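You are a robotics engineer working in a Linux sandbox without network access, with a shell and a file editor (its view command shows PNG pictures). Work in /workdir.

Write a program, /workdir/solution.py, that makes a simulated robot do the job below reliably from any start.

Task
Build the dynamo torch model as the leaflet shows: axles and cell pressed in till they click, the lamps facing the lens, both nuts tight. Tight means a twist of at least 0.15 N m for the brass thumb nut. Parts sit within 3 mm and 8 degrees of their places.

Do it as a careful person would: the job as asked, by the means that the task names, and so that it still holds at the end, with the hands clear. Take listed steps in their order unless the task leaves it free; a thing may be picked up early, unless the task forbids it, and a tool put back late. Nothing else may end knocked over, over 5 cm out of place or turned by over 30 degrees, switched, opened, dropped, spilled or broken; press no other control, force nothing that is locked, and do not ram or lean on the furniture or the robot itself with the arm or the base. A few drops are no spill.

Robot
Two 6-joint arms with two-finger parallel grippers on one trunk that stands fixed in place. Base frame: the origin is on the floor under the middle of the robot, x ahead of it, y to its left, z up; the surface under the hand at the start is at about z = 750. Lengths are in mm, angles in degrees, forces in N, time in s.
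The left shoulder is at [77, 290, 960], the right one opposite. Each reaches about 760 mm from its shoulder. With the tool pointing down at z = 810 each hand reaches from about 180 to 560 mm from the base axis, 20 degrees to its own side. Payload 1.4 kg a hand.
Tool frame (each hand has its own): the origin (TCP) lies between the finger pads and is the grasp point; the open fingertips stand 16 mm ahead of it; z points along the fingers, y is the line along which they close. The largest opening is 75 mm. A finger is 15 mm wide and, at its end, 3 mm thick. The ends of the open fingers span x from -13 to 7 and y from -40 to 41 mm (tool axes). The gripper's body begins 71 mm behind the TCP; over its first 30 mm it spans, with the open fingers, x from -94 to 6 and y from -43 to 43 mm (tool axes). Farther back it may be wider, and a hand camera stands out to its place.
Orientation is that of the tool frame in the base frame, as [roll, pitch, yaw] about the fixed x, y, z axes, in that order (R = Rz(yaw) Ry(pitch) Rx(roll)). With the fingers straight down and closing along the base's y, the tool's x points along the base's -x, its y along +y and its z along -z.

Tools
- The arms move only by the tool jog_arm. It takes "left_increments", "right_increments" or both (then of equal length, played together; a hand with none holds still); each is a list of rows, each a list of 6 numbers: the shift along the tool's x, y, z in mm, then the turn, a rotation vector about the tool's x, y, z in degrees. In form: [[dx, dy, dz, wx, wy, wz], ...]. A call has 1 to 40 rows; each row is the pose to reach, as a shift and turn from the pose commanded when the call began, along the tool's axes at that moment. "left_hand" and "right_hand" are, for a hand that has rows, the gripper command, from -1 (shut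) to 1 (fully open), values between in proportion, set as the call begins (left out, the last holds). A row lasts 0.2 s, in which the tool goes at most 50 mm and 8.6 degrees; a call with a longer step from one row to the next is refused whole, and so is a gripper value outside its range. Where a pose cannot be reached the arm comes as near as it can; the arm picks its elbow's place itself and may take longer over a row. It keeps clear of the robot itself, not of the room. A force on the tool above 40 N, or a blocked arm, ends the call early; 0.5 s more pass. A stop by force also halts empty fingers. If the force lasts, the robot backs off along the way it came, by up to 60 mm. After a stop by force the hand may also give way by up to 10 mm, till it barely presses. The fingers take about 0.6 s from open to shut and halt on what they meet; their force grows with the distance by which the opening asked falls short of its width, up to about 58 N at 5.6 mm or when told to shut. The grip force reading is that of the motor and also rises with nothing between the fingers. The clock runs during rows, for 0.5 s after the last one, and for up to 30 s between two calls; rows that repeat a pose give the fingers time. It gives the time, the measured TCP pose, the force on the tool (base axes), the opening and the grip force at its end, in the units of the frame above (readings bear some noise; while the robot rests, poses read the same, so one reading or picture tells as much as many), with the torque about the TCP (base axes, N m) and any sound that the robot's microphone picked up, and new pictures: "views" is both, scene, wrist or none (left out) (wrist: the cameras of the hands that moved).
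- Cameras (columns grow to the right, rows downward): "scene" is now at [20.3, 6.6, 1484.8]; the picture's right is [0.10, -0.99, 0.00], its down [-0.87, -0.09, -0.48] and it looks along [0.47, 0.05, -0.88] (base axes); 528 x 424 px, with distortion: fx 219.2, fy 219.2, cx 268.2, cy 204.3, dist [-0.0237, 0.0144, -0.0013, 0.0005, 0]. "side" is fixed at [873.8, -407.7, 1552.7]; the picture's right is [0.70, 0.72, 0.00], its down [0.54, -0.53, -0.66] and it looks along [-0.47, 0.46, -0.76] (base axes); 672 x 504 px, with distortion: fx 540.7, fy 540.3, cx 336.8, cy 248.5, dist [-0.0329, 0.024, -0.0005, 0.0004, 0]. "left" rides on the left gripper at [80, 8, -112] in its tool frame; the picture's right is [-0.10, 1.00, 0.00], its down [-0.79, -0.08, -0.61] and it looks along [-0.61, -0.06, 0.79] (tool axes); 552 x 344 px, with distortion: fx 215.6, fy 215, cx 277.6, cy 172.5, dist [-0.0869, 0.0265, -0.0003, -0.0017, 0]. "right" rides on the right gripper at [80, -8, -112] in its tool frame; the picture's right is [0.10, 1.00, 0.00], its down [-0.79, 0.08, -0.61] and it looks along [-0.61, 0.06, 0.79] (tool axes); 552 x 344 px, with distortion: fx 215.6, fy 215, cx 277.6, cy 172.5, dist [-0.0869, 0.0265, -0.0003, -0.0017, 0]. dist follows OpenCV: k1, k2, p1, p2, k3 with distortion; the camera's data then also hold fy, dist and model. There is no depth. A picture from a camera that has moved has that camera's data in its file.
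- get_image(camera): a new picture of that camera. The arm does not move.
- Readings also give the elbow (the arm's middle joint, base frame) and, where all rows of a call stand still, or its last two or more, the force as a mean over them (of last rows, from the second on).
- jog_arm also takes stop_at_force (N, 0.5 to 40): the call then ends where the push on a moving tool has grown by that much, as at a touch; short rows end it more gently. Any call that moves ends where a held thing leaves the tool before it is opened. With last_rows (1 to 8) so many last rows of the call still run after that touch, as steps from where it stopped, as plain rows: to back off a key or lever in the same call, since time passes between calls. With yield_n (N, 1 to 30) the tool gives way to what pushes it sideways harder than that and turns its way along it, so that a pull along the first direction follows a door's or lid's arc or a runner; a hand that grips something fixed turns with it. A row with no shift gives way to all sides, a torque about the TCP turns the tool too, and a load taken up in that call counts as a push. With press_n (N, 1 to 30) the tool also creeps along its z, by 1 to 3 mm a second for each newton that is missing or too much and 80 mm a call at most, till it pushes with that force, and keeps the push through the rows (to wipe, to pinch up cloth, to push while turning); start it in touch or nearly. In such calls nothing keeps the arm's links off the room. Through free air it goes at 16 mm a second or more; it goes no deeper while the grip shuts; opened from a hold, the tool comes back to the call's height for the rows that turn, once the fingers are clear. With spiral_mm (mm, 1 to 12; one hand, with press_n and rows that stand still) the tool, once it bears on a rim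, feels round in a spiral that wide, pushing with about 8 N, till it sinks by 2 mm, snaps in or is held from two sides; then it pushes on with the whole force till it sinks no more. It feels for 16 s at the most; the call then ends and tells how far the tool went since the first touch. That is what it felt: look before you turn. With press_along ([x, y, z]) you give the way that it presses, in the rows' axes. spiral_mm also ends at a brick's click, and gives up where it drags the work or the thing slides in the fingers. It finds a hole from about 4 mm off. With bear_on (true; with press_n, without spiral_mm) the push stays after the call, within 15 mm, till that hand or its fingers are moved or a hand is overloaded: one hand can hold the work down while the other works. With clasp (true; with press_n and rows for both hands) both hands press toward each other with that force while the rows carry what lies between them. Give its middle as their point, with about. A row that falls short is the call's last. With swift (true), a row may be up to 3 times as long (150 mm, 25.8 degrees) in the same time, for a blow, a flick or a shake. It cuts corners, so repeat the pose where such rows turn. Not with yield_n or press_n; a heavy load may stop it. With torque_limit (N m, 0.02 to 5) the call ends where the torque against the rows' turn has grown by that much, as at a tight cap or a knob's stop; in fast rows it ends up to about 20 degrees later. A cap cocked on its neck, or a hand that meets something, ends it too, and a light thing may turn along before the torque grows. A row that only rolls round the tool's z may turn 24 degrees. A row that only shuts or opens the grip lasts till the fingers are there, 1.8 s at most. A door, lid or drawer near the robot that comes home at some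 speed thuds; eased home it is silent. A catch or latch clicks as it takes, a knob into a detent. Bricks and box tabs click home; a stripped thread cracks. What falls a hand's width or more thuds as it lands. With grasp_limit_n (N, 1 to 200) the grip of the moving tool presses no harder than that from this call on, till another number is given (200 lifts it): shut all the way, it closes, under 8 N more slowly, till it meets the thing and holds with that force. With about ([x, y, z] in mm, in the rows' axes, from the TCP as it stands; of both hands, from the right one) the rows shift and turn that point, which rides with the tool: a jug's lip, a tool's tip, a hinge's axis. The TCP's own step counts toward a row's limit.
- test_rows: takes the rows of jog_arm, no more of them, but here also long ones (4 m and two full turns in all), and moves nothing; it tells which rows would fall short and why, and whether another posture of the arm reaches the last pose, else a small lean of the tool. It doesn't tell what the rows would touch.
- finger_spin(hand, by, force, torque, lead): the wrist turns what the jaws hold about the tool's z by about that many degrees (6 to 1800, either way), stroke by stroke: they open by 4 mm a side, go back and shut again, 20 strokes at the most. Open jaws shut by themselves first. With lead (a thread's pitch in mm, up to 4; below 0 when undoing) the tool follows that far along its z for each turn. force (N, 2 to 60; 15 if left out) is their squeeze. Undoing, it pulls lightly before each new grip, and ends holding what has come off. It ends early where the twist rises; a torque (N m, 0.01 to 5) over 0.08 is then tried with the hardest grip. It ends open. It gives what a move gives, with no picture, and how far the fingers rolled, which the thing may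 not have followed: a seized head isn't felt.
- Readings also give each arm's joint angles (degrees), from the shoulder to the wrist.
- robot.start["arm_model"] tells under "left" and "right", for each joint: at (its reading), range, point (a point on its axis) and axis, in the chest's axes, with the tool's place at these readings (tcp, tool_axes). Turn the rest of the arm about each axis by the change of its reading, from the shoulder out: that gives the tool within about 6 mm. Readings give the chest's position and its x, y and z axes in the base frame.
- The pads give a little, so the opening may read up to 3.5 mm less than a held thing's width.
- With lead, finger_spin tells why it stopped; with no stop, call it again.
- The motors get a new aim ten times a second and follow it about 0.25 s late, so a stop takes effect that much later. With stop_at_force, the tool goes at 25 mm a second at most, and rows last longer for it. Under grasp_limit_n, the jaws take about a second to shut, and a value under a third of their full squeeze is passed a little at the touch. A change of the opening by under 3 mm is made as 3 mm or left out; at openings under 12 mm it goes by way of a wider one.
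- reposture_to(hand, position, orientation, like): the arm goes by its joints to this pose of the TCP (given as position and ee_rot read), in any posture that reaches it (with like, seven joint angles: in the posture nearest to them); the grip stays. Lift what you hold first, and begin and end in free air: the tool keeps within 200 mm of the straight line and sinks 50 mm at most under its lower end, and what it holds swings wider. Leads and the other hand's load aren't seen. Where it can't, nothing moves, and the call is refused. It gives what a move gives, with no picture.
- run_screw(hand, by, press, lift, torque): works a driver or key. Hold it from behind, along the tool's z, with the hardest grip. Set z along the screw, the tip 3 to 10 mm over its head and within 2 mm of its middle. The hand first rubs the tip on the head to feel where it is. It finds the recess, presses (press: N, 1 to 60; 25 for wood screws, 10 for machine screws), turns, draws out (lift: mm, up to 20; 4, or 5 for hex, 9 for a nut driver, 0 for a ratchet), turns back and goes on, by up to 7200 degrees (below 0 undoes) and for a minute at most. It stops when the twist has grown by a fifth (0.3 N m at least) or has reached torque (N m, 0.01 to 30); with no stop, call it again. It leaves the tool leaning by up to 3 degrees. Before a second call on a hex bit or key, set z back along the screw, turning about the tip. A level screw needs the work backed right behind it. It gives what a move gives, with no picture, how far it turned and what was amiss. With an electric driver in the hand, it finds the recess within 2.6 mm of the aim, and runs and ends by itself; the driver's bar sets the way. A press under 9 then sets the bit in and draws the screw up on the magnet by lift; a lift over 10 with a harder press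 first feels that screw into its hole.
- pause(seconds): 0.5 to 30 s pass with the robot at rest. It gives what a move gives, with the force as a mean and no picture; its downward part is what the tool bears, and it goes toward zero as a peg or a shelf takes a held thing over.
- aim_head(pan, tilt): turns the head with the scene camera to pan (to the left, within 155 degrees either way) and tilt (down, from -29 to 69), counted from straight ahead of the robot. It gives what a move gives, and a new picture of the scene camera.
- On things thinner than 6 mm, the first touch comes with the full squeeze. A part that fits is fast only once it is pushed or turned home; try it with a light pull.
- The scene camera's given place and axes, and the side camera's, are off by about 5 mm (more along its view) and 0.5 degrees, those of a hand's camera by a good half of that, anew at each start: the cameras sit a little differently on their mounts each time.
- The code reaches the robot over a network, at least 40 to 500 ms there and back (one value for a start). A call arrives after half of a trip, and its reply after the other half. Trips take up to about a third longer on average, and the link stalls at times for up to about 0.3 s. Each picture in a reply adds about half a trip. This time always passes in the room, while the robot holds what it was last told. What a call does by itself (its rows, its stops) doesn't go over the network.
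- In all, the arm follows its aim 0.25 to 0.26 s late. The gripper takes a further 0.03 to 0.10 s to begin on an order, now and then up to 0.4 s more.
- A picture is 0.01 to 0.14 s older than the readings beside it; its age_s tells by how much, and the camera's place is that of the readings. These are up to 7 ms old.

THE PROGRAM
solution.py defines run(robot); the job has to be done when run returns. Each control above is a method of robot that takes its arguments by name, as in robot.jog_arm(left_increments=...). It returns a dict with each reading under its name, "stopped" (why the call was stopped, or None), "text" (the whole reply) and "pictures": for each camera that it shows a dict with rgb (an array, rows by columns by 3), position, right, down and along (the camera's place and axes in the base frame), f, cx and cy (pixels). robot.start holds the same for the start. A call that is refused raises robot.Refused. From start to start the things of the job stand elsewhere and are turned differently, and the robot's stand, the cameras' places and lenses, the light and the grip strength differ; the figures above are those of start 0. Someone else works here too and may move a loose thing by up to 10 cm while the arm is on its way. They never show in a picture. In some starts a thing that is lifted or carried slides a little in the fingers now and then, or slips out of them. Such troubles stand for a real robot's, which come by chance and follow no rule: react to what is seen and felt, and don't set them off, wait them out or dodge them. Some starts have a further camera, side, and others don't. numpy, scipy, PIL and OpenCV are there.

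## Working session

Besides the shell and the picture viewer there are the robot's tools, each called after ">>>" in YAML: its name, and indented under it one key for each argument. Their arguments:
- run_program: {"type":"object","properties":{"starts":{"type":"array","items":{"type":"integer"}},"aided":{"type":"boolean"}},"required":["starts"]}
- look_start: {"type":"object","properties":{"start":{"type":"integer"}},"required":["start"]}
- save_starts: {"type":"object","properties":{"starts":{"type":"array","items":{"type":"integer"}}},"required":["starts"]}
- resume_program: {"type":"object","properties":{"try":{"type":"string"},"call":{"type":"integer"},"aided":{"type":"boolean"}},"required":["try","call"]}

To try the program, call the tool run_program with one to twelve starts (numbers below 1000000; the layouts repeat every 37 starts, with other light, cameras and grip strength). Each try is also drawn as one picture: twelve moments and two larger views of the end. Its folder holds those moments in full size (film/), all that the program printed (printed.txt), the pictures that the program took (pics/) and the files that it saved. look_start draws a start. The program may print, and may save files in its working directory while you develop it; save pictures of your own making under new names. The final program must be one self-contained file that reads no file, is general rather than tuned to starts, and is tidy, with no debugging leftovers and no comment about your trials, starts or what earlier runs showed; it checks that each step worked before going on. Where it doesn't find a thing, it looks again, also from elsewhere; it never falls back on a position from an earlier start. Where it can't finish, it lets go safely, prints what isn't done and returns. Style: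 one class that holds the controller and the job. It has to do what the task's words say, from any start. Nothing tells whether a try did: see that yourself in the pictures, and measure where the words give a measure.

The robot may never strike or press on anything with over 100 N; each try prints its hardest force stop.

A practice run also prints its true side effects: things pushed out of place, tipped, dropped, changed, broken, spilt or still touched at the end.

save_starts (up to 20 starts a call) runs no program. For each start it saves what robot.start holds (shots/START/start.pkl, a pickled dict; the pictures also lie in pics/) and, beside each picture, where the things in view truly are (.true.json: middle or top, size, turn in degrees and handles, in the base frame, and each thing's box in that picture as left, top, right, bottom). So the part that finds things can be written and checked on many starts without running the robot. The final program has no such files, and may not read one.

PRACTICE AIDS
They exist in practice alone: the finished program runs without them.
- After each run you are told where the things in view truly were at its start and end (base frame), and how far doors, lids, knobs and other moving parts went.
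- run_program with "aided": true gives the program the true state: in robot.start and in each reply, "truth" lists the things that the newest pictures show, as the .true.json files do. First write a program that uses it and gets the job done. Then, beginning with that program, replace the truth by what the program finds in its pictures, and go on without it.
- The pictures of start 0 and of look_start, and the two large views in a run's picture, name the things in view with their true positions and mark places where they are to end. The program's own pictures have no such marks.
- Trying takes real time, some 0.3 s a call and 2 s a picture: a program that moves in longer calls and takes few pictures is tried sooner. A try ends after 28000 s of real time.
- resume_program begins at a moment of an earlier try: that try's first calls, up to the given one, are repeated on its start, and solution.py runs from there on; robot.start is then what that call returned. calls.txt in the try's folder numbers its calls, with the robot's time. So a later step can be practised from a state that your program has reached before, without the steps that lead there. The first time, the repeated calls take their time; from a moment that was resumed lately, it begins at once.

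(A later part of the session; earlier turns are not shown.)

```bash
cd /workdir && ls && wc -l src/*.py && cat t62.py && cat devjob.py && cat mkdev.py && cat build.py
```

```text
__pycache__
ba0.py
ba1.py
ba2.py
build.py
cal.pkl
casefit.py
core.py
crop.py
cu.py
dev.py
devjob.py
devrun.py
ds.py
e1.py
e2.py
e3.py
e4.py
ed.py
geo.py
grid.py
head30.py
kin1.py
lg.sh
lib.py
mean_left.pkl
mean_right.pkl
mem.log
mkdev.py
mock.py
mont.py
o1.txt
o2.txt
p1.py
p2.py
p3.py
pics
plot.py
pm.py
rect.py
replay.py
runs
shots
sm.py
sol_050_dev.py
solution.py
src
src_044
src_046
src_047
src_050
st1.py
start0
t1.py
t10.py
t100.py
t101.py
t102.py
t103.py
t104.py
t105.py
t106.py
t107.py
t108.py
t109.py
t11.py
t110.py
t111.py
t112.py
t113.py
t12.py
t13.py
t14.py
t15.py
t16.py
t17.py
t18.py
t19.py
t2.py
t20.py
t21.py
t22.py
t23.py
t24.py
t25.py
t26.py
t27.py
t28.py
t29.py
t3.py
t30.py
t31.py
t32.py
t33.py
t34.py
t4.py
t40.py
t41.py
t42.py
t43.py
t44.py
t45.py
t46.py
t47.py
t48.py
t49.py
t5.py
t50.py
t51.py
t52.py
t53.py
t54.py
t55.py
t56.py
t57.py
t58.py
t59.py
t6.py
t60.py
t61.py
t62.py
t63.py
t64.py
t65.py
t66.py
t7.py
t70.py
t71.py
t8.py
t80.py
t81.py
t82.py
t83.py
t84.py
t9.py
t90.py
t91.py
t92.py
t93.py
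t94.py
t95.py
t96.py
t97.py
t98.py
t99.py
tab.py
tab2.py
v
wp.pkl
   251 src/a_geometry.py
   151 src/b_arm.py
   116 src/c_fit.py
   209 src/d_models.py
    64 src/e_find.py
   101 src/f_space.py
   269 src/g_parts.py
   120 src/g_plan.py
   368 src/h_robot.py
   159 src/i_stock.py
   470 src/j_job.py
    79 src/k_main.py
     3 src/z_note.py
  2360 total
import os; os.environ['OPENBLAS_NUM_THREADS']='1'
exec(open('/workdir/devjob.py').read())
def LOG(*a): pass
def trial(f):
    b=load(B,f); b.robot=Record(n=0); [setattr(p,'certain',True) for p in b.parts]; line='%s missing %s: '%(f.split('/')[1],[p.kind.name for p in b.missing()]); t=time.process_time()
    for step in b.steps:
        if b.missing(step.kind): continue
        out=[]; w=None
        for b.setbacks in range(5):
            try:
                for leg in range(6):
                    w=b.plan(step); G=grips_of(step.kind).poses[w.index]; out.append('%s%.1f(%.0f>%.0f)'%(w.hand[0],w.merit,angle_between((w.start@G)[:3,2],-Z),angle_between((w.end@G)[:3,2],-Z)))
                    if w.seats: break
                    w.part.pose=w.end; w.part.level=w.part.certain=True
                break
            except Setback as e: out.append('X'); w=None
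        if w is None: w=Record(part=[p for p in b.parts if p.kind is step.kind and p.step is None][0],merit=-9)
        if len(out)>1 or w.merit<3: line+=' | %s %s'%(step.kind.name,' '.join(out))
        w.part.pose=b.case@step.seat; w.part.step=step; step.part=w.part
    builtins.print(line,'%.0fs'%(time.process_time()-t),flush=True)
if __name__=='__main__':
    for st in sys.argv[1:]: trial(f'runs/016_start{st}/stock.pkl' if st.isdigit() else st)
exec(open('/workdir/devrun.py').read())
exec(open('/workdir/dev.py').read().split('from mont import mont')[1].split('def save')[0])
import builtins,resource
CAP=115
NAMES={'lever':'toothed lever','coil':'copper coil','white pinion':'short white pinion','flywheel':'model flywheel','sleeve':'spacer sleeve','switch':'red switch block','reflector':'model reflector','lens':'model lens','cover':'clear cover','axle':'steel axle'}
def print(*a,**k):
    if 'file' in k: builtins.print(*a,**k)
    elif not str(a[0]).startswith('Setback'): builtins.print(*a)
class Counting:
    def __init__(s,robot,n=0): s.r=robot; s.n=n; s.start=robot.start; s.Refused=robot.Refused; s.truth={}; s.until=time.time()+60*CAP
    def __getattr__(s,k):
        def call(**a):
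            if time.time()>s.until: raise KeyboardInterrupt('wall cap')
            try: out=getattr(s.r,k)(**a)
            except s.Refused as e: LOG('   #%d REFUSED'%s.n,k,str(e)[:200]); raise
            s.n+=1
            with open('calls.pkl','ab') as f: pickle.dump((s.n,k,a,{x:y for x,y in out.items() if x not in('pictures','arm_model')}),f)
            for t in out.get('truth',[]): s.truth[t['name']]=(s.n,t)
            if out.get('stopped') or 'heard' in out['text'] or 'reach' in out['text']:
                LOG('   #%d %s t%.0f'%(s.n,k,out['t']),{x:y for x,y in a.items() if 'incr' not in x and x!='press_along'},'|',' / '.join(l for l in out['text'].split('\n') if not l.startswith(('left_','right_','chest','head','t:')) and 'joints allow' not in l)[:260])
            return out
        return call
class B(TorchBuilder):
    last_landing=None
    def shot(s,name,view,items,p,r=70):
        try: rr=max(8,int(r*215/length(view.pose[:3,3]-p))); im=draw(view,items,120/rr,around_pt(view,p,rr))
        except Exception: return
        cv2.putText(im,'%d %s'%(s.robot.n,name),(2,12),0,.45,(0,0,255)); os.makedirs('dbg',exist_ok=True); cv2.imwrite('dbg/%04d_%s.jpg'%(s.robot.n,name.replace(' ','_')),im)
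    def save(s,**x): os.makedirs('st',exist_ok=True); dump(s,'st/s%04d.pkl'%s.robot.n,**x)
    def take_stock(s,views):
        s.save(views=[slim(Record(**{**vars(v),'solids':[]})) for v in views]); os.rename('st/s%04d.pkl'%s.robot.n,'st/v%04d.pkl'%s.robot.n)
        super().take_stock(views); LOG('#%d STOCK missing'%s.robot.n,[p.kind.name for p in s.missing()])
    def fit_part(s,step):
        s.save(); LOG(time.strftime('%H:%M'),'#%d t%.0f cpu%.0f STEP %d %s try %d'%(s.robot.n,s.reply['t'],time.process_time(),[x is step for x in s.steps].index(True),step.kind.name,s.setbacks))
        super().fit_part(step)
    def insert(s,way,step): s.save(); super().insert(way,step)
    def plan(s,step): s.t0=time.process_time(); return super().plan(step)
    def true_of(s,kind,p):
        T=[t for t in s.reply.get('truth',[]) if NAMES.get(kind.name,kind.name) in t['name']]
        return [(t['centre'],t.get('tilt',0)) for t in T if length(np.array(t['centre'])-p)<60]
    def note(s,what,**f):
        f=Record(**f); n='#%d'%s.robot.n
        if what=='found': (not f.fits or f.fits[0].merit<SURE) and LOG('found',f.kind.name,[round(float(x.merit),2) for x in f.fits],f.fits and desc(f.kind,f.fits[0]))
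        elif what=='holder': f.fit.merit<.7 and LOG('holder',f.kind.name,'%.2f'%f.fit.merit)
        elif what=='inspected':
            LOG('  ',n,'inspected',f.kind.name,desc(f.kind,f.fit))
            for k,v in enumerate(f.views[:3]): s.shot('insp%d '%k+f.kind.name,v,[(f.kind.shape,f.fit.pose,f.around)],carry(f.fit.pose,f.kind.middle),f.kind.radius+12)
        elif what=='plan':
            w=f.way; g=grips_of(w.part.kind); G=g.poses[w.index]
            LOG(n,'PLAN',w.part.kind.name,w.hand,'SEAT' if w.seats else 'RELAY%d (direct %.1f)'%(len(f.rests),f.direct),'merit %.1f w%.0f'%(w.merit,g.widths[w.index]),'pitch %.0f -> %.0f'%(angle_between((w.start@G)[:3,2],-Z),angle_between((w.end@G)[:3,2],-Z)),'tcp',G[:3,3].round(),'from',w.start[:3,3].round(),'to',w.end[:3,3].round(),'cpu %.1f'%(time.process_time()-s.t0))
        elif what=='hung': f.hung.merit>f.fit.merit-.25 and LOG('    hung %.2f seated %.2f'%(f.hung.merit,f.fit.merit))
        elif what=='engaged': LOG('    ENGAGED',f.count)
        elif what=='lean':
            top=carry(f.fit.pose,54*Z); T=[t for t in s.reply.get('truth',[]) if 'axle' in t['name'] and length(np.array(t['centre'][:2])-top[:2])<25]
            LOG('  ',n,'lean %.2f'%f.fit.share,(top-carry(s.case@f.axle.step.seat,54*Z))[:2],'tilt %.1f'%angle_between(f.fit.pose[:3,2],Z),[t.get('tilt',0) for t in T])
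            for k,v in enumerate(f.views): s.shot('lean%d'%k,v,[(AXLE.shape,f.fit.pose,f.around)],top-15*Z,25)
        elif what=='slid' or what=='clicked': LOG('   ',what,f.offset.round(1),s.reply[f.hand+'_wrist_force'],'load %.1f'%s.load(f.hand))
        elif what=='straight': LOG('    straight',f.miss.round(1))
        elif what=='landed': s.last_landing=(s.reply[f.hand+'_wrist_force'][2],round(float(s.load(f.hand)),1),s.robot.n)
        elif what=='peck': LOG('    peck aim',f.aim[[0,1,5]].round(1),'at',f.offset[[0,1,2,5]].round(1),s.last_landing)
        elif what=='sight' or what=='verify':
            m=carry(f.fit.pose,f.part.kind.middle)
            LOG('  ',n,what,'m%.2f'%f.fit.merit,gap(f.fit.pose,f.part.pose).round(1),s.true_of(f.part.kind,m)); s.shot(what+' '+f.part.kind.name,f.view,[(f.part.kind.shape,f.fit.pose,f.around)],m,f.part.kind.radius+15)
        elif what=='closed': LOG('  ',n,'closed',s.opening(f.way.hand),s.reply[f.way.hand+'_grasp_force'])
        elif what=='grip': LOG('  ',n,'grip %.2f n%.0f'%(f.fit.share,f.fit.count),gap(inverse(f.pinch)@f.fit.pose,np.eye(4)).round(1),'slid %.2f'%f.slid.share,gap(inverse(f.pinch)@f.slid.pose,np.eye(4)).round(1) if f.slid.share>f.fit.share+.08 else ''); s.shot('grip',f.view,[(f.shape,f.fit.pose,s.solids())],f.fit.pose[:3,3],55)
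        elif what=='case':
            if f.fit.share<.6 or length(f.change)>2:
                LOG('  ',n,'case %.2f'%f.fit.share,f.change.round(1)); s.shot('case',f.view,[(f.shape,f.fit.pose,[])],carry(f.fit.pose,FLOOR*Z),170)
        elif what=='pressed': LOG('  ',n,'pressed',f.miss.round(1),s.last_landing)
        elif what=='twists': LOG('  ',n,'twists',np.round(f.twists[2:],2))
        elif what=='setback': LOG(n,'SETBACK',f.trouble)
        elif what=='settle': f.count>=6 and LOG('    settle',f.count,f.miss.round(1))
def guarded(b,action):
    try: action()
    except (Exception,KeyboardInterrupt): LOG(traceback.format_exc()); builtins.print(traceback.format_exc()[-200:])
    LOG('END #%d t%.0f cpu%.0f rss%.0f'%(b.robot.n,b.reply['t'],time.process_time(),resource.getrusage(0).ru_maxrss/1000))
def whole(robot):
    b=B(Counting(robot)); guarded(b,b.build)
def resume(robot,path):
    return load(B,'/workdir/runs/'+path,Counting(robot,int(path[-8:-4])))
def go_on(b,last=99):
    def rest():
        for k,step in enumerate(b.steps):
            if k<=last and not step.done and not b.persist(b.fit_part,step): break
        b.save(); b.persist(b.clear_hands); builtins.print('undone',[k for k,s in enumerate(b.steps) if not s.done])
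    guarded(b,rest)

NEEDS={3:[1],4:[0],5:[2],6:[3],7:[4],8:[6],16:[14,15],17:[16],18:[16]}
def tolerant(b,tries=6,skip=()):
    def attempt(action,*a):
        for b.setbacks in range(tries):
            try:
                if b.setbacks: b.draw_back()
                action(*a); return True
            except (Setback,b.robot.Refused) as e: LOG('#%d SETBACK'%b.robot.n,e)
            except Exception: LOG('#%d SETBACK BUG'%b.robot.n,traceback.format_exc()); return False
    def job():
        if b.case is not None or attempt(b.prepare):
            for k,step in enumerate(b.steps):
                if k in skip or step.done or not all(b.steps[j].done for j in NEEDS.get(k,())): continue
                if not attempt(b.fit_part,step):
                    LOG('#%d GAVE UP'%b.robot.n,k,step.kind.name); b.save(); attempt(b.draw_back); attempt(b.clear_hands)
        attempt(b.clear_hands); b.save()
    guarded(b,job); builtins.print('undone',[k for k,s in enumerate(b.steps) if not s.done])
START=int(os.getcwd().split('start')[-1]) if '_start' in os.getcwd() else None
def warm(robot,run='044',cls=None):
    """the state after the stock of an earlier run of this start, at time 0"""
    f=sorted(glob.glob('/workdir/runs/%s_start%d/st/s*.pkl'%(run,START)))[0]
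    b=load(cls or B,f,Counting(robot)); b.setbacks=0
    for hand,arm in b.arms.items(): arm.lead=arm.idle=np.zeros(6)
    for hand,arm in b.arms.items(): b.follow(hand,np.linspace(b.angles(hand),backward(arm.chain,b.park_pose(hand)),40))
    return b

def calls(run):
    out=[]
    with open('/workdir/runs/%s/calls.pkl'%run,'rb') as f:
        try:
            while True: out.append(pickle.load(f))
        except EOFError: return out
"""mkdev.py 'run body': a self-contained solution.py with the logging harness"""
import sys
exec(open('/workdir/build.py').read())
run=open('/workdir/devrun.py').read().replace("exec(open('/workdir/build.py').read()); exec(compile(build(),'/workdir/core.py','exec'))\n",'')
draw=open('/workdir/dev.py').read().split('from mont import mont')[1].split('def save')[0]
job=open('/workdir/devjob.py').read().split('\n',2)[2]
open('/workdir/solution.py','w').write("import os; os.environ['OPENBLAS_NUM_THREADS']='1'\n"+build()+'\n'+run+'\n'+draw+'\n'+job+'\n'+sys.argv[1].replace('\\n','\n')+'\n')
import glob,os
def build():
    text=''.join(open(f).read() for f in sorted(glob.glob('/workdir/src/*.py')))
    if not os.path.exists('/workdir/core.py') or open('/workdir/core.py').read()!=text:
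        tmp='/workdir/core.%d.tmp'%os.getpid(); open(tmp,'w').write(text); os.replace(tmp,'/workdir/core.py')
    return text
```

```bash
cd /workdir && cat src/k_main.py src/z_note.py
```

```text
    # ------------------------------------------------------------ the job

    def prepare(self):
        self.take_stock(self.get_bearings())

    def fit_part(self, step):
        """Does one step of the leaflet, from whatever state an earlier try has left."""
        if self.case_lost:
            self.find_case_again()
        for _ in range(4):
            if step.part is None:
                if not any(arm.part for arm in self.arms.values()):
                    self.update_stock(step.kind)
                way = self.plan(step)
                if way.part.hand is None:
                    self.pick(way)
                if way.seats:
                    self.insert(way, step)
                else:
                    self.set_down(way)
        if step.part is None:
            raise Setback(f"the {step.kind.name} did not get to its seat")
        self.check_seated(step)
        if step.kind is NUT:
            self.tighten(step)
        step.done = True

    def draw_back(self):
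        """Takes the hands clear of whatever they touch."""
        for hand, arm in self.arms.items():
            if arm.part is not None:
                arm.part.failures += 1
            if self.tool(hand)[2, 3] < 900:
                self.ease(hand)
                if arm.part is None:
                    self.set_jaws(hand, max(self.opening(hand) + 4, 16))
                self.rise(hand, 30)
        if self.case is not None:
            self.map_room()

    def persist(self, action, *arguments):
        """Tries an action again and again, in ever more varied ways; tells whether it worked."""
        for self.setbacks in range(14):
            try:
                if self.setbacks:
                    self.draw_back()
                action(*arguments)
                return True
            except (Setback, self.robot.Refused) as trouble:
                print(f"Setback: {trouble}")
                self.note("setback", trouble=trouble)
        return False

    def clear_hands(self):
        """Sets down what is still held and parks both arms."""
        for hand, arm in self.arms.items():
            if arm.part is not None:
                self.set_down(self.way_out(arm.part))
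        for hand in HANDS if self.case is not None else ():
            self.travel(hand, self.park_pose(hand))

    def way_out(self, part):
        """The best move that sets a held part down anywhere."""
        poses, start = [self.resting_place(part.kind) for _ in range(40)], self.held(part)
        ways = [link(part.kind, start, self.rate_rest(part.kind, pose)) for pose in poses if pose is not None]
        way = max(ways, key=lambda way: way.merit, default=None)
        if way is None or way.merit == -np.inf:
            raise Setback(f"no room to set the {part.kind.name} down")
        way.part = part
        return way

    def build(self):
        if self.persist(self.prepare):
            for step in self.steps:
                if not self.persist(self.fit_part, step):
                    break
        self.persist(self.clear_hands)
        undone = [step.kind.name for step in self.steps if not step.done]
        print("Not done: " + ", ".join(undone) if undone else "The torch is built.")

    def note(self, what, **facts):
        pass
[ctx7] batch 044 = first 12-start aided batch with tolerant() harness
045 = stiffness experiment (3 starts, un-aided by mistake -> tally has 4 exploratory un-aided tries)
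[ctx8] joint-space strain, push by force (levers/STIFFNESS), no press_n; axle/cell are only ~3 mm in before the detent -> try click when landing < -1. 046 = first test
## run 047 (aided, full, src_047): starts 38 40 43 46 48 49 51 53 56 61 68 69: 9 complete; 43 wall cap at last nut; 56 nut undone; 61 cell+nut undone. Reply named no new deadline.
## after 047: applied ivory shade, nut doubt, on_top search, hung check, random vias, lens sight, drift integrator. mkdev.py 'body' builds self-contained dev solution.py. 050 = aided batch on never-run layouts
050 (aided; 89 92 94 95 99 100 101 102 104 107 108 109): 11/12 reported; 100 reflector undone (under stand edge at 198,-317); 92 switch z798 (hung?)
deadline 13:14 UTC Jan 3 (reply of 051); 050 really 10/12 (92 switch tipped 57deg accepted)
```

```bash
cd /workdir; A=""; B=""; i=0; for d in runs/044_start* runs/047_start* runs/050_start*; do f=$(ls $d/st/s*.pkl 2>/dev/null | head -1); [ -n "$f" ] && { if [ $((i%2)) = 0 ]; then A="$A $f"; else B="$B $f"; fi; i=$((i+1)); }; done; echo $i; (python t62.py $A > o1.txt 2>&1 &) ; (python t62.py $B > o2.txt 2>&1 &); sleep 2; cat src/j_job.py
```

```text
36
    # ------------------------------------------------------------ planning moves

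    def rate(self, kind, pose, lift, seating=False):
        """For each hand and each grip on a part in a pose: its merit, and the variant of the pose that it takes."""
        variants, daring = variants_of(kind, pose), min(self.setbacks, 4)
        merits = np.array([rate_grips(arm, self.maps, kind, variants, lift, seating, 0.6 * daring)
                           for arm in self.arms.values()])
        for size in ((2, len(variants), 1), (2, 1, merits.shape[2])):
            merits += self.dice.normal(size=size) * daring / 8
        return Record(pose=pose, merits=merits.max(1), variants=variants, choices=merits.argmax(1))

    def held(self, part):
        """The rating of a part that is in a hand: only that grip will do."""
        start = self.rate(part.kind, part.pose, 50)
        start.merits[:] = -np.inf
        start.merits[HANDS.index(part.hand), part.way.index] = 2
        return start

    def rate_rest(self, kind, pose):
        """The rating of a resting place; a round part may roll away from one where it lies on its side."""
        rest = self.rate(kind, pose, 40)
        rest.merits -= 0.8 * (kind.round and abs(pose[2, 2]) < 0.9)
        return rest

    def resting_place(self, kind):
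        """A random pose in which a part could be set down on a free patch of the board, if there is room for it."""
        axes = turn(Z * self.dice.uniform(0, 360)) @ self.dice.choice(kind.rests)
        offsets = (kind.points - kind.middle) @ axes.T
        spots = make_grid((7, 0), (150, 360), 10).reshape(-1, 3) - offsets[:, 2].min() * Z
        spots = carry(self.board, spots[(np.abs(spots[:, :2] - (7, 0)) + 0.6 * kind.radius < (160, 368)).all(1)])
        handy = np.min([np.abs(length((spots - arm.chain.points[0])[:, :2]) - 330) for arm in self.arms.values()], 0) < 130
        free = (height_at(self.maps, spots[:, None] + offsets, 8 if kind.radius > 40 else 16) < BOARD_TOP + 1).all(1)
        return frame(self.dice.choice(spots[handy & free]) - axes @ kind.middle, axes) if (handy & free).any() else None

    def stations(self, part, start, seat, direct):
        """The resting places on the least risky way from a start to the seat; none where the direct move is best."""
        kind, poses, rests, best = part.kind, part.stations, [], []
        for batch in range(12):
            if risk(direct) < 2.7 or np.isinf(start.merits).all():
                break
            poses = poses + [self.resting_place(kind) for _ in range(20)]
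            rests, poses = rests + [self.rate_rest(kind, pose) for pose in poses if pose is not None], []
            total, best = safest_way(kind, start, rests, seat, direct)
            if total < 4.5 + 1.5 * batch:
                break
        return best

    def plan(self, step):
        """The next move that brings a part to a step's seat, or to where it can be taken in a better way."""
        kind, options = step.kind, []
        parts = [part for part in self.parts if part.kind is kind and part.step is None]
        for part in [part for part in parts if part.hand] or parts:
            self.map_room(part)
            start = self.held(part) if part.hand else self.rate(kind, part.pose, 50)
            seat = self.rate(kind, self.case @ step.seat, step.travel + 15, seating=True)
            if np.isinf(start.merits).all() and self.setbacks > 1 and kind.round and kind.radius < 20:
                start = self.rate(kind, frame(carry(part.pose, kind.middle) - kind.middle), 50)
                part.level = part.certain = False
            steady = part.level and (part.pose[2, 2] if kind is NUT else np.abs(part.pose[2, :3]).max()) > 0.95
            doubt = 3 * (not steady) + 3 * part.failures + 9 * (not part.certain)
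            options.append((link(kind, start, seat).merit - doubt, part, start, seat))
        for direct, part, start, seat in sorted(options, key=lambda option: -option[0]):
            self.map_room(part)
            rests = self.stations(part, start, seat, direct)
            way = link(kind, start, (rests + [seat])[0])
            way.part, way.seats, part.stations = part, not rests, [rest.pose for rest in rests[1:]]
            self.note("plan", way=way, direct=direct, rests=rests)
            if way.merit > -np.inf:
                return way
        for part in parts:
            part.checked = bool(part.hand)
        raise Setback(f"no way to move the {kind.name}")

    # ------------------------------------------------------------ taking and leaving parts

    def sight(self, part, view):
        """How far a part has to be moved to fit one picture, which tells little of a lens's place along its edge."""
        kind, around = part.kind, self.around(part)
        offsets = make_grid((0, 0), (6, 6), 1).reshape(-1, 3)
        scores = scan([view], kind.shape, part.pose, offsets, around, 1.5) - 0.015 * length(offsets)
        pose = shifted(part.pose, offsets[scores.argmax()])
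        fit = refine([view], kind, pose, around, (3, 3, 0.01, 0.01, 0.01, 0.3 if kind.radius < 50 else 2), (3, 2, 2, 2))
        self.note("sight", part=part, fit=fit, view=view, around=around)
        edge = np.cross(part.pose[:3, 0], Z) * (kind is LENS)
        fit.pose = shifted(fit.pose, 0.6 * gap(part.pose, fit.pose)[:3] @ edge * edge)
        inspected, part.inspected = part.inspected, False
        close = length(gap(fit.pose, part.pose)[:2]) < 3.5
        if (fit.merit < 0.15 and self.setbacks % 3 != 2) if inspected else (fit.merit < 0.4 or not close):
            raise Setback(f"the {kind.name} is no longer where it was")
        return fit.pose @ inverse(part.pose) if close and fit.merit > 0.3 else np.eye(4)

    def pick(self, way):
        """Takes a part and lifts it; by the robot's stand, which overhangs the table, the hand moves at a slant."""
        hand, part, grips = way.hand, way.part, grips_of(way.part.kind)
        part.width, part.checked, grip = grips.widths[way.index], False, grips.poses[way.index]
        self.map_room()
        self.make_way(hand)
        self.set_jaws(hand, part.width + JAW_ROOM)
        tips, points = carry(way.start @ grip, hand_points(part.width)[0]), carry(part.pose, part.kind.points)
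        height = points[:, 2].max() - tips[:, 2].min() + 18
        up = Z + 0.7 * X * (height_at(self.maps, np.vstack([tips, points]), 6).max() > STAND.high[2] - 8)
        self.travel(hand, shifted(way.start @ grip, height * up))
        part.pose = self.sight(part, self.look(hand)) @ way.start
        tool = part.pose @ grip
        self.glide(hand, shifted(tool, (height - 12) * up))
        self.settle(hand, shifted(tool, (height - 12) * up), 1.2, 5)
        self.glide(hand, tool, stop_at_force=25)
        self.settle(hand, tool)
        slip = gap(inverse(self.tool(hand)) @ part.pose, inverse(grip)) * (1, 0, 1, 0, 1, 0)
        self.set_jaws(hand, 0)
        self.note("closed", way=way)
        if not -4 < self.opening(hand) - part.width < 2:
            self.set_jaws(hand, part.width + JAW_ROOM)
            self.rise(hand, 25, up)
            raise Setback(f"the {part.kind.name} was not caught")
        self.arms[hand].part, part.hand, part.way, part.grip = part, hand, way, nudge(inverse(grip), slip)
        part.checked, part.failures = True, 0
        self.map_room()
        self.rise(hand, 25, up)

    def check_grip(self, hand, view):
        """Measures how the part sits in the fingers; tells whether it has slid so far that this is in doubt."""
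        part, tool = self.arms[hand].part, self.tool(hand)
        pinch, axes = tool @ frame((0, 0, 10)), np.kron(np.eye(2), tool[:3, :3])
        shape, view.solids = rebased(part.kind.shape, inverse(pinch) @ tool @ part.grip), []

        def fit_within(play, spans, drop=0):
            spread = axes @ np.diag(np.square(play)) @ axes.T
            spread[5, 5] += 2 * (part.kind is LAMP_BOARD or part.kind is LENS)
            return fit_shape([view], shape, shifted(pinch, -drop * Z), spread, self.solids(), spans, pinch)

        fit = fit_within((1.5, 0.5, 0.3, 0.3, 0.5 if part.level else 4, 0.5), (5, 3, 2, 2))
        slid = max((fit_within((3, 0.5, 3, 0.3, 5, 0.5), (8, 5, 3, 2, 2), drop) for drop in (0, 6)), key=lambda f: f.share)
        self.note("grip", fit=fit, slid=slid, view=view, shape=shape, pinch=pinch)
        if slid.share > fit.share + 0.2:
            fit = slid
        part.grip = inverse(tool) @ fit.pose @ inverse(pinch) @ tool @ part.grip
        view.solids = placed(part.kind.shape, tool @ part.grip)
        return fit is slid and length(gap(fit.pose, pinch)) > 7

    def release(self, hand, pose):
        """Lets go of the held part, which rests in a pose, and draws the hand up."""
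        arm, part = self.arms[hand], self.arms[hand].part
        self.ease(hand)
        part.pose, part.hand, part.failures, arm.part = pose, None, 0, None
        self.set_jaws(hand, part.width + RELEASE_ROOM)
        self.map_room()
        self.rise(hand, 45)

    def set_down(self, way):
        """Stands the held part on the board."""
        hand, part = way.hand, way.part
        self.travel(hand, shifted(way.end @ inverse(part.grip), 20 * Z))
        self.check_grip(hand, self.look(hand))
        if self.sink(hand, way.end, 12)[2] > 10:
            raise Setback(f"the {part.kind.name} could not be set down")
        part.checked = False
        self.release(hand, way.end)

    # ------------------------------------------------------------ feeling a part into its seat

    def offset(self, hand, seat):
        """How far the held part is from a seat."""
        return gap(self.tool(hand) @ self.arms[hand].part.grip, seat)

    def levers(self, hand):
        """The torque on each joint for a newton that pushes the held part up."""
        arm = self.arms[hand]
        tool, points, axes = forward(arm.chain, self.angles(hand))
        return np.cross(axes, (tool @ arm.part.grip)[:3, 3] - points)[:, 2] / 1000

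    def load(self, hand):
        """The force with which the strained arm presses the held part down."""
        arm, levers = self.arms[hand], self.levers(hand)
        return levers @ (arm.idle - arm.lead) / (levers @ (levers / STIFFNESS))

    def steer(self, hand, step, push=0.0):
        """Nudges the held part, and presses it down harder by a force."""
        tool, grip = self.tool(hand), self.arms[hand].part.grip
        change = self.change_for(hand, gap(nudge(tool @ grip, step) @ inverse(grip), tool))
        self.turn_motors(hand, change - push * self.levers(hand) / STIFFNESS, rows=2)

    def sink(self, hand, goal, depth=3, force=3.0):
        """Lowers the held part to a depth under a pose, or till it lands with a force; returns how far off it is."""
        after, stuck = self.offset(hand, goal), False
        while after[2] > -depth and not (stuck and self.load(hand) > force + (after[2] > 2.5)):
            before, free = after, self.load(hand) < 1.5
            way = np.clip(before[2] - 7, 2, 6 if free else 2.5)
            if stuck and (before[2] < 2.5 or not free):
                self.steer(hand, 0 * UP_WAY, 0.6 * force)
            else:
                self.steer(hand, -way * UP_WAY - 0.7 * free * before * SIDE_WAYS)
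            after = self.offset(hand, goal)
            stuck = before[2] - after[2] < 0.7
            if before[2] - after[2] > 0.6 * way and after[2] > 1:
                self.arms[hand].idle = self.arms[hand].lead
        self.note("landed", hand=hand)
        return after

    def slide(self, hand, seat, rocks):
        """Pushes the held part down its guide till it stops; returns how far off its seat it is.

        The hand gives way to a firm guide, and keeps one that rocks upright.
        """
        arm, after, stuck = self.arms[hand], self.offset(hand, seat), False
        while after[2] > -7 and not (stuck and self.load(hand) > 3 + 2 * (after[2] > 2)):
            before, angles, load = after, self.angles(hand), self.load(hand)
            unloaded = angles + arm.lead - arm.idle + load * self.levers(hand) / STIFFNESS
            lag = gap(*forward(arm.chain, np.array([unloaded, angles]))[0])
            aside = 0.7 * (load < 2) * before[:2] if rocks else 0.4 * lag[:2]
            way = np.clip(before[2] / 2, 2.5, (4 if rocks else 6) if load < 2 else 2.5) * (not stuck)
            self.steer(hand, -way * UP_WAY - np.r_[aside, 0, 0.4 * before[3:]], 2 * stuck)
            after = self.offset(hand, seat)
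            stuck = before[2] - after[2] < 0.7
        self.note("slid", offset=after, hand=hand)
        return after

    def wiggle(self, hand, twist):
        """Lifts the held part off an edge and lets it down again slowly, swinging it from side to side."""
        self.ease(hand, 6)
        tool, grip = self.tool(hand), self.arms[hand].part.grip
        swings = [swing * np.r_[way, 0, 0, 0, twist] for way in arc(4.5, 0, 400, 9) for swing in (1, 1, -1, -1)]
        steps = np.array(swings + [np.zeros(6)]) - np.outer(np.linspace(0, 8, 37), UP_WAY)
        self.send(hand, self.motors_for(hand, [nudge(tool @ grip, step) @ inverse(grip) for step in steps]))

    def correct_grip(self, hand, height):
        """The held part has landed higher than it should: the camera took it for nearer than it is."""
        arm, tool = self.arms[hand], self.tool(hand)
        sight = unit((tool @ arm.part.grip)[:3, 3] - (tool @ arm.mount)[:3, 3])
        shift = -height * (sight * sight[2] + 0.1 * Z) / (sight[2] ** 2 + 0.1)
        arm.part.grip = inverse(tool) @ shifted(tool @ arm.part.grip, shift)

    def misses(self, hand, step):
        """A cloud of the errors that the held part's place may have; they are greatest along the camera's sight."""
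        arm, tool = self.arms[hand], self.tool(hand)
        sight = unit((tool @ arm.part.grip)[:3, 3] - (tool @ arm.mount)[:3, 3])
        guesses = GUESSES * (1, 1, 0, 0, 0, step.span > 0) * (0.9 + arm.part.failures / 3)
        for way in (sight[:2], 0.8 * (step.kind is LENS) * self.case[:2, 1]):
            guesses[:, :2] += np.outer(guesses[:, :2] @ way, way)
        return guesses

    def feel_in(self, hand, seat, lean, step, search, tries):
        """Feels the held part into its seat: where it lands on the rim, it is lifted and tried at the likeliest place.

        search tells how likely each error of its place still is, and how the arm drifts aside on its way down.
        Returns whether the part is home.
        """
        rim, scale = shifted(seat, lean + step.travel * Z), np.array([1, 1, 0, 0, 0, np.radians(step.span)])
        guesses, landings = self.misses(hand, step), 0
        catches = np.exp(-length(guesses[:, None] - guesses) ** 4)
        for count in range(tries):
            aim = guesses[np.argmax(catches @ search.chance)] / np.maximum(scale, 1e-6)
            miss = self.sink(hand, nudge(rim, aim - search.drift), force=2.2 if step.rocks else 3.5) + aim - search.drift
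            self.note("peck", offset=miss, aim=aim)
            if miss[2] < (0.6 * count - 1 if step.click else -2.5):
                self.note("engaged", offset=miss, count=count)
                if self.push_home(hand, seat, step):
                    return True
            if miss[2] < 9 and (miss[2] > 0 if step.click else self.offset(hand, rim)[2] > -6):
                landings += 1
                self.correct_grip(hand, miss[2] / landings)
            search.chance *= 1 - (0.6 if step.rocks else 0.8) * np.exp(-length(guesses - miss * scale) ** 4)
            search.drift[:2] = np.clip(search.drift + (miss - aim) / 2, -4, 4)[:2]
            self.ease(hand, max(11 - self.offset(hand, rim)[2], 5))
            if miss[2] > 9:
                break
        return False

    def click_in(self, hand, seat):
        """Pushes the held part down, ever harder, till it clicks."""
        seat = shifted(seat, self.offset(hand, seat)[:3] * (1, 1, 0))
        for _ in range(12):
            offset = self.offset(hand, seat)
            if self.clicked or offset[2] < -7 or max(self.load(hand), self.reply[hand + "_wrist_force"][2]) > 29:
                break
            self.steer(hand, -0.3 * offset * SIDE_WAYS, 3.5)
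        self.note("clicked", offset=self.offset(hand, seat), hand=hand)
        return self.clicked

    def push_home(self, hand, seat, step):
        """Brings an engaged part to the end of its travel, past ledges and stop pins; tells whether it may be let go.

        A wheel that binds far down on its axle slides on by its own weight once the fingers open.
        """
        if step.click:
            return self.click_in(hand, seat)
        height, spins = self.slide(hand, seat, step.rocks)[2], step.rocks and step.kind.round
        for count in range(2 if spins else 5):
            if 3 < height < step.travel - 5:
                if step.rocks:
                    self.straighten(hand, seat)
                if not spins and (count or not step.rocks):
                    self.wiggle(hand, 4 * step.rocks)
                height = self.slide(hand, seat, step.rocks)[2]
        return -6.5 < height <= (step.travel - 9 if spins else 3)

    def straighten(self, hand, seat):
        """Brings an axle that rocks in its socket upright, by itself or by the held part on it."""
        self.ease(hand)
        for _ in range(4):
            offset = self.offset(hand, seat) * SIDE_WAYS
            if length(offset) > 1.2:
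                self.steer(hand, -0.8 * offset)

    def look_with_case(self, views, view):
        """Adds a picture to earlier ones, which move along as it corrects the case's pose."""
        before = self.case
        self.check_case(view)
        for earlier in views:
            move_view(earlier, self.case @ inverse(before))
        views.append(view)

    def check_lean(self, hand, axle):
        """Measures how an axle leans, as it can rock in its socket; returns the shift of its top."""
        views = []
        for _ in range(2):
            view = self.look_at(hand, carry(axle.pose, 54 * Z), 185, views, around=self.around(axle))
            if view is not None:
                self.look_with_case(views, view)
        upright, around = self.case @ axle.step.seat, self.around(axle)
        offsets = make_grid((0, 0), (10, 10), 1).reshape(-1, 3)
        scores = scan(views, AXLE_END, upright, offsets, around, 1.3)
        moves = length(offsets - carry(axle.pose, 54 * Z) + carry(upright, 54 * Z))
        guesses = [nudge(upright, np.r_[0, 0, 0, np.degrees(np.cross(Z, offsets[np.argmax(scores - doubt * moves)]) / 54)])
                   for doubt in (0.005, 0.04)]
        fit = max((fit_shape(views, AXLE.shape, guess, (0.3, 0.3, 0.01, 2, 2, 0.01), around, (2, 2, 2))
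                   for guess in guesses + [axle.pose]),
                  key=lambda f: f.share - 0.02 * length(carry(f.pose, 54 * Z) - carry(axle.pose, 54 * Z)))
        self.note("lean", fit=fit, views=views, around=around, axle=axle)
        axle.pose = fit.pose
        return (carry(axle.pose, 54 * Z) - carry(upright, 54 * Z)) * (1, 1, 0)

    def insert(self, way, step):
        """Brings the held part over its seat, feels it in and lets go of it."""
        hand, part, place = way.hand, way.part, inverse(self.case) @ way.end
        search = Record(chance=np.ones(len(GUESSES)), drift=np.zeros(6))
        axles = [other.part for other in self.steps[:3] if step.rocks and length(gap(other.seat, step.seat)[:2]) < 1]
        for tries in (2, 2, 2, 2) if step.rocks else (4, 4):
            lean = sum(self.check_lean(hand, axle) for axle in axles) + 0 * Z
            self.travel(hand, shifted(self.case @ place @ inverse(part.grip), (step.travel + 12) * Z))
            view = self.look(hand)
            if self.check_grip(hand, view):
                part.failures += 1
                raise Setback(f"the {part.kind.name} has slid in the fingers")
            self.check_case(view)
            seat, self.clicked = self.case @ place, False
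            if self.feel_in(hand, seat, lean, step, search, tries):
                break
        else:
            raise Setback(f"the {part.kind.name} did not go in")
        self.note("pressed", miss=self.offset(hand, seat))
        if step.rocks or step.kind is AXLE:
            self.straighten(hand, shifted(seat, 0.7 * (not step.rocks) * self.offset(hand, seat)[:3]))
            self.note("straight", miss=self.offset(hand, seat))
        for axle in axles:
            axle.pose = self.case @ axle.step.seat
        part.step, step.part = step, part
        self.release(hand, self.case @ step.seat)

    def seated_fit(self, step, views):
        """The fit of a part at its seat; an oblong one may hang with one end on the rim."""
        kind, seat, around = step.kind, step.part.pose, self.around(step.part)
        fit = refine(views, kind, seat, around, (0.5, 0.5, 6, 1, 1, 2) if kind is not AXLE else (0.5, 0.5, 4, 3, 3, 2))
        along = np.eye(3)[np.abs(kind.points[:, :2]).max(0).argmax()]
        for side in (-1, 1) if step.span else ():
            tilt = np.degrees(side * step.travel / (2 * step.span)) * np.cross(along, Z)
            hung = refine(views, kind, seat @ frame(step.travel / 2 * Z + 5 * side * along, turn(tilt)), around,
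                          (2, 2, 0.5, 1, 1, 1), (6, 4, 3, 2, 2))
            self.note("hung", fit=fit, hung=hung)
            fit = hung if hung.merit > max(fit.merit + 0.1 * (len(views) - 3), 0.55) else fit
        return fit

    def check_seated(self, step):
        """Looks whether a part that was let go sits in its place; one that is not seen there is loose again."""
        part, kind, hand, views = step.part, step.kind, step.part.way.hand, []
        if length(gap(self.tool(hand), part.pose)[:2]) < kind.radius + 40:
            self.look_with_case(views, self.look(hand))
        for count in (1 + (step.span > 0), 4):
            for view in self.close_ups(hand, kind, part.pose, self.around(part), count - len(views), views)[len(views):]:
                self.look_with_case(views, view)
            fit = self.seated_fit(step, views)
            self.note("verify", part=part, fit=fit, view=(views or [None])[-1], around=self.around(part))
            if fit.merit > 0.55 and abs(gap(fit.pose, part.pose)[2]) < 2.5:
                return
        seat, part.step, step.part = part.pose, None, None
        if fit.merit > 0.55 and gap(fit.pose, seat)[2] > 3:
            part.pose = fit.pose
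            raise Setback(f"the {kind.name} is not down in its seat")
        self.lose(part)
        self.locate(views)
        if (fit.merit < 0.4 and len(views) > 2 if part.pose is None else abs(part.pose[2, 2]) < 0.95
                or length((carry(part.pose, kind.middle) - carry(seat, kind.middle))[:2]) > 5):
            raise Setback(f"the {kind.name} has left its seat")
        part.pose, part.step, part.checked, step.part = seat, step, True, part
        self.map_room()

    # ------------------------------------------------------------ tightening the nuts

    def plan_strokes(self, axis):
        """The hand and its poses, from the start of a stroke to its end, for turning a nut as far as can be at a time."""
        plans = []
        for hand, arm in self.arms.items():
            for pitch in (0, 8, -8, 16, -16, 24, -24, 32):
                grip = frame(11 * Z, turn(Y * pitch) @ DOWN) @ frame((0, 0, 3 - FINGERTIP))
                poses = axis @ frames(np.zeros(3), spin(Z, np.arange(0, -720, -5.0))) @ grip
                free = np.minimum(*(joint_room(arm.chain, arm.errors, shifted(poses[:72], z * Z)) for z in (0, 30))) > 4
                free &= clearance(self.maps, arm.chain, poses[:72], hand_points(40), TIGHT) > 0
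                first, count = longest_run(free)
                plans.append((min(count, 26) + count / 20 - abs(pitch) / 2 - 99 * (count < 8), hand, poses[first:first + count]))
        merit, hand, poses = max(plans, key=lambda plan: plan[0])
        if merit < -50:
            raise Setback("the nut is out of reach")
        return hand, poses

    def swing(self, hand, poses, **options):
        arm = self.arms[hand]
        self.follow(hand, motor_angles(arm.chain, arm.errors, poses), **options)

    def twist(self, hand, axis):
        """The torque with which the hand turns clockwise about an upright axis."""
        lever = (self.tool(hand)[:3, 3] - axis[:3, 3]) / 1000
        return self.reply[hand + "_ft_torque"][2] + np.cross(lever, self.reply[hand + "_wrist_force"])[2]

    def wind_up(self, hand, axis):
        """Turns a nut that has come down on the cover on in small steps; returns the greatest twist that it held."""
        twists = [0.0, 0.0]
        while len(twists) < 22 and min(twists[-2:]) < AIMED_TWIST:
            tool = self.tool(hand)
            self.turn_motors(hand, self.change_for(hand, gap(nudge(tool, -2 * ROUND_WAY, axis[:3, 3]), tool)), rows=3)
            twists.append(self.twist(hand, axis))
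        self.note("twists", twists=twists)
        self.ease(hand)
        return np.minimum(twists[1:], twists[:-1]).max()

    def tighten(self, step):
        """Screws a nut down, stroke by stroke, till it holds the twist."""
        part, place = step.part, shifted(step.seat, -THREAD * Z)
        self.map_room(part)
        hand, poses = self.plan_strokes(self.case @ place)
        poses = inverse(self.case) @ poses
        self.map_room()
        self.make_way(hand)
        self.set_jaws(hand, 38)
        self.travel(hand, shifted(self.case @ poses[0], 30 * Z))
        self.check_case(self.look(hand))
        axis, poses, turned, down, twist = self.case @ place, self.case @ poses, 0, False, 0.0
        self.glide(hand, poses[0], stop_at_force=25)
        while twist < TIGHT_TWIST and turned < 4500:
            self.settle(hand, poses[0], 1.2, 1.5, 4)
            self.set_jaws(hand, 0)
            if not 20 < self.opening(hand) < 27:
                self.set_jaws(hand, 38)
                raise Setback("the nut was not caught")
            if down:
                twist, down, turned = self.wind_up(hand, axis), False, turned + 300
            else:
                self.swing(hand, shifted(poses, -2 * Z), torque_limit=0.25)
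                down, turned = bool(self.reply["stopped"]), turned + 5 * len(poses)
            self.set_jaws(hand, 38)
            if twist < TIGHT_TWIST:
                self.swing(hand, poses[length(turn_of(inverse(self.tool(hand)) @ poses)).argmin()::-1])
        part.pose = axis
        self.rise(hand, 45)
        view = self.look(hand)
        self.check_case(view)
        fit = refine([view], NUT, part.pose, self.around(part), (0.2, 0.2, 4, 0.1, 0.1, 1))
        self.note("verify", part=part, fit=fit, view=view, around=self.around(part))
        if twist < TIGHT_TWIST or fit.merit > 0.55 and gap(fit.pose, part.pose)[2] > 2.5:
            raise Setback("the nut is not tight")
```

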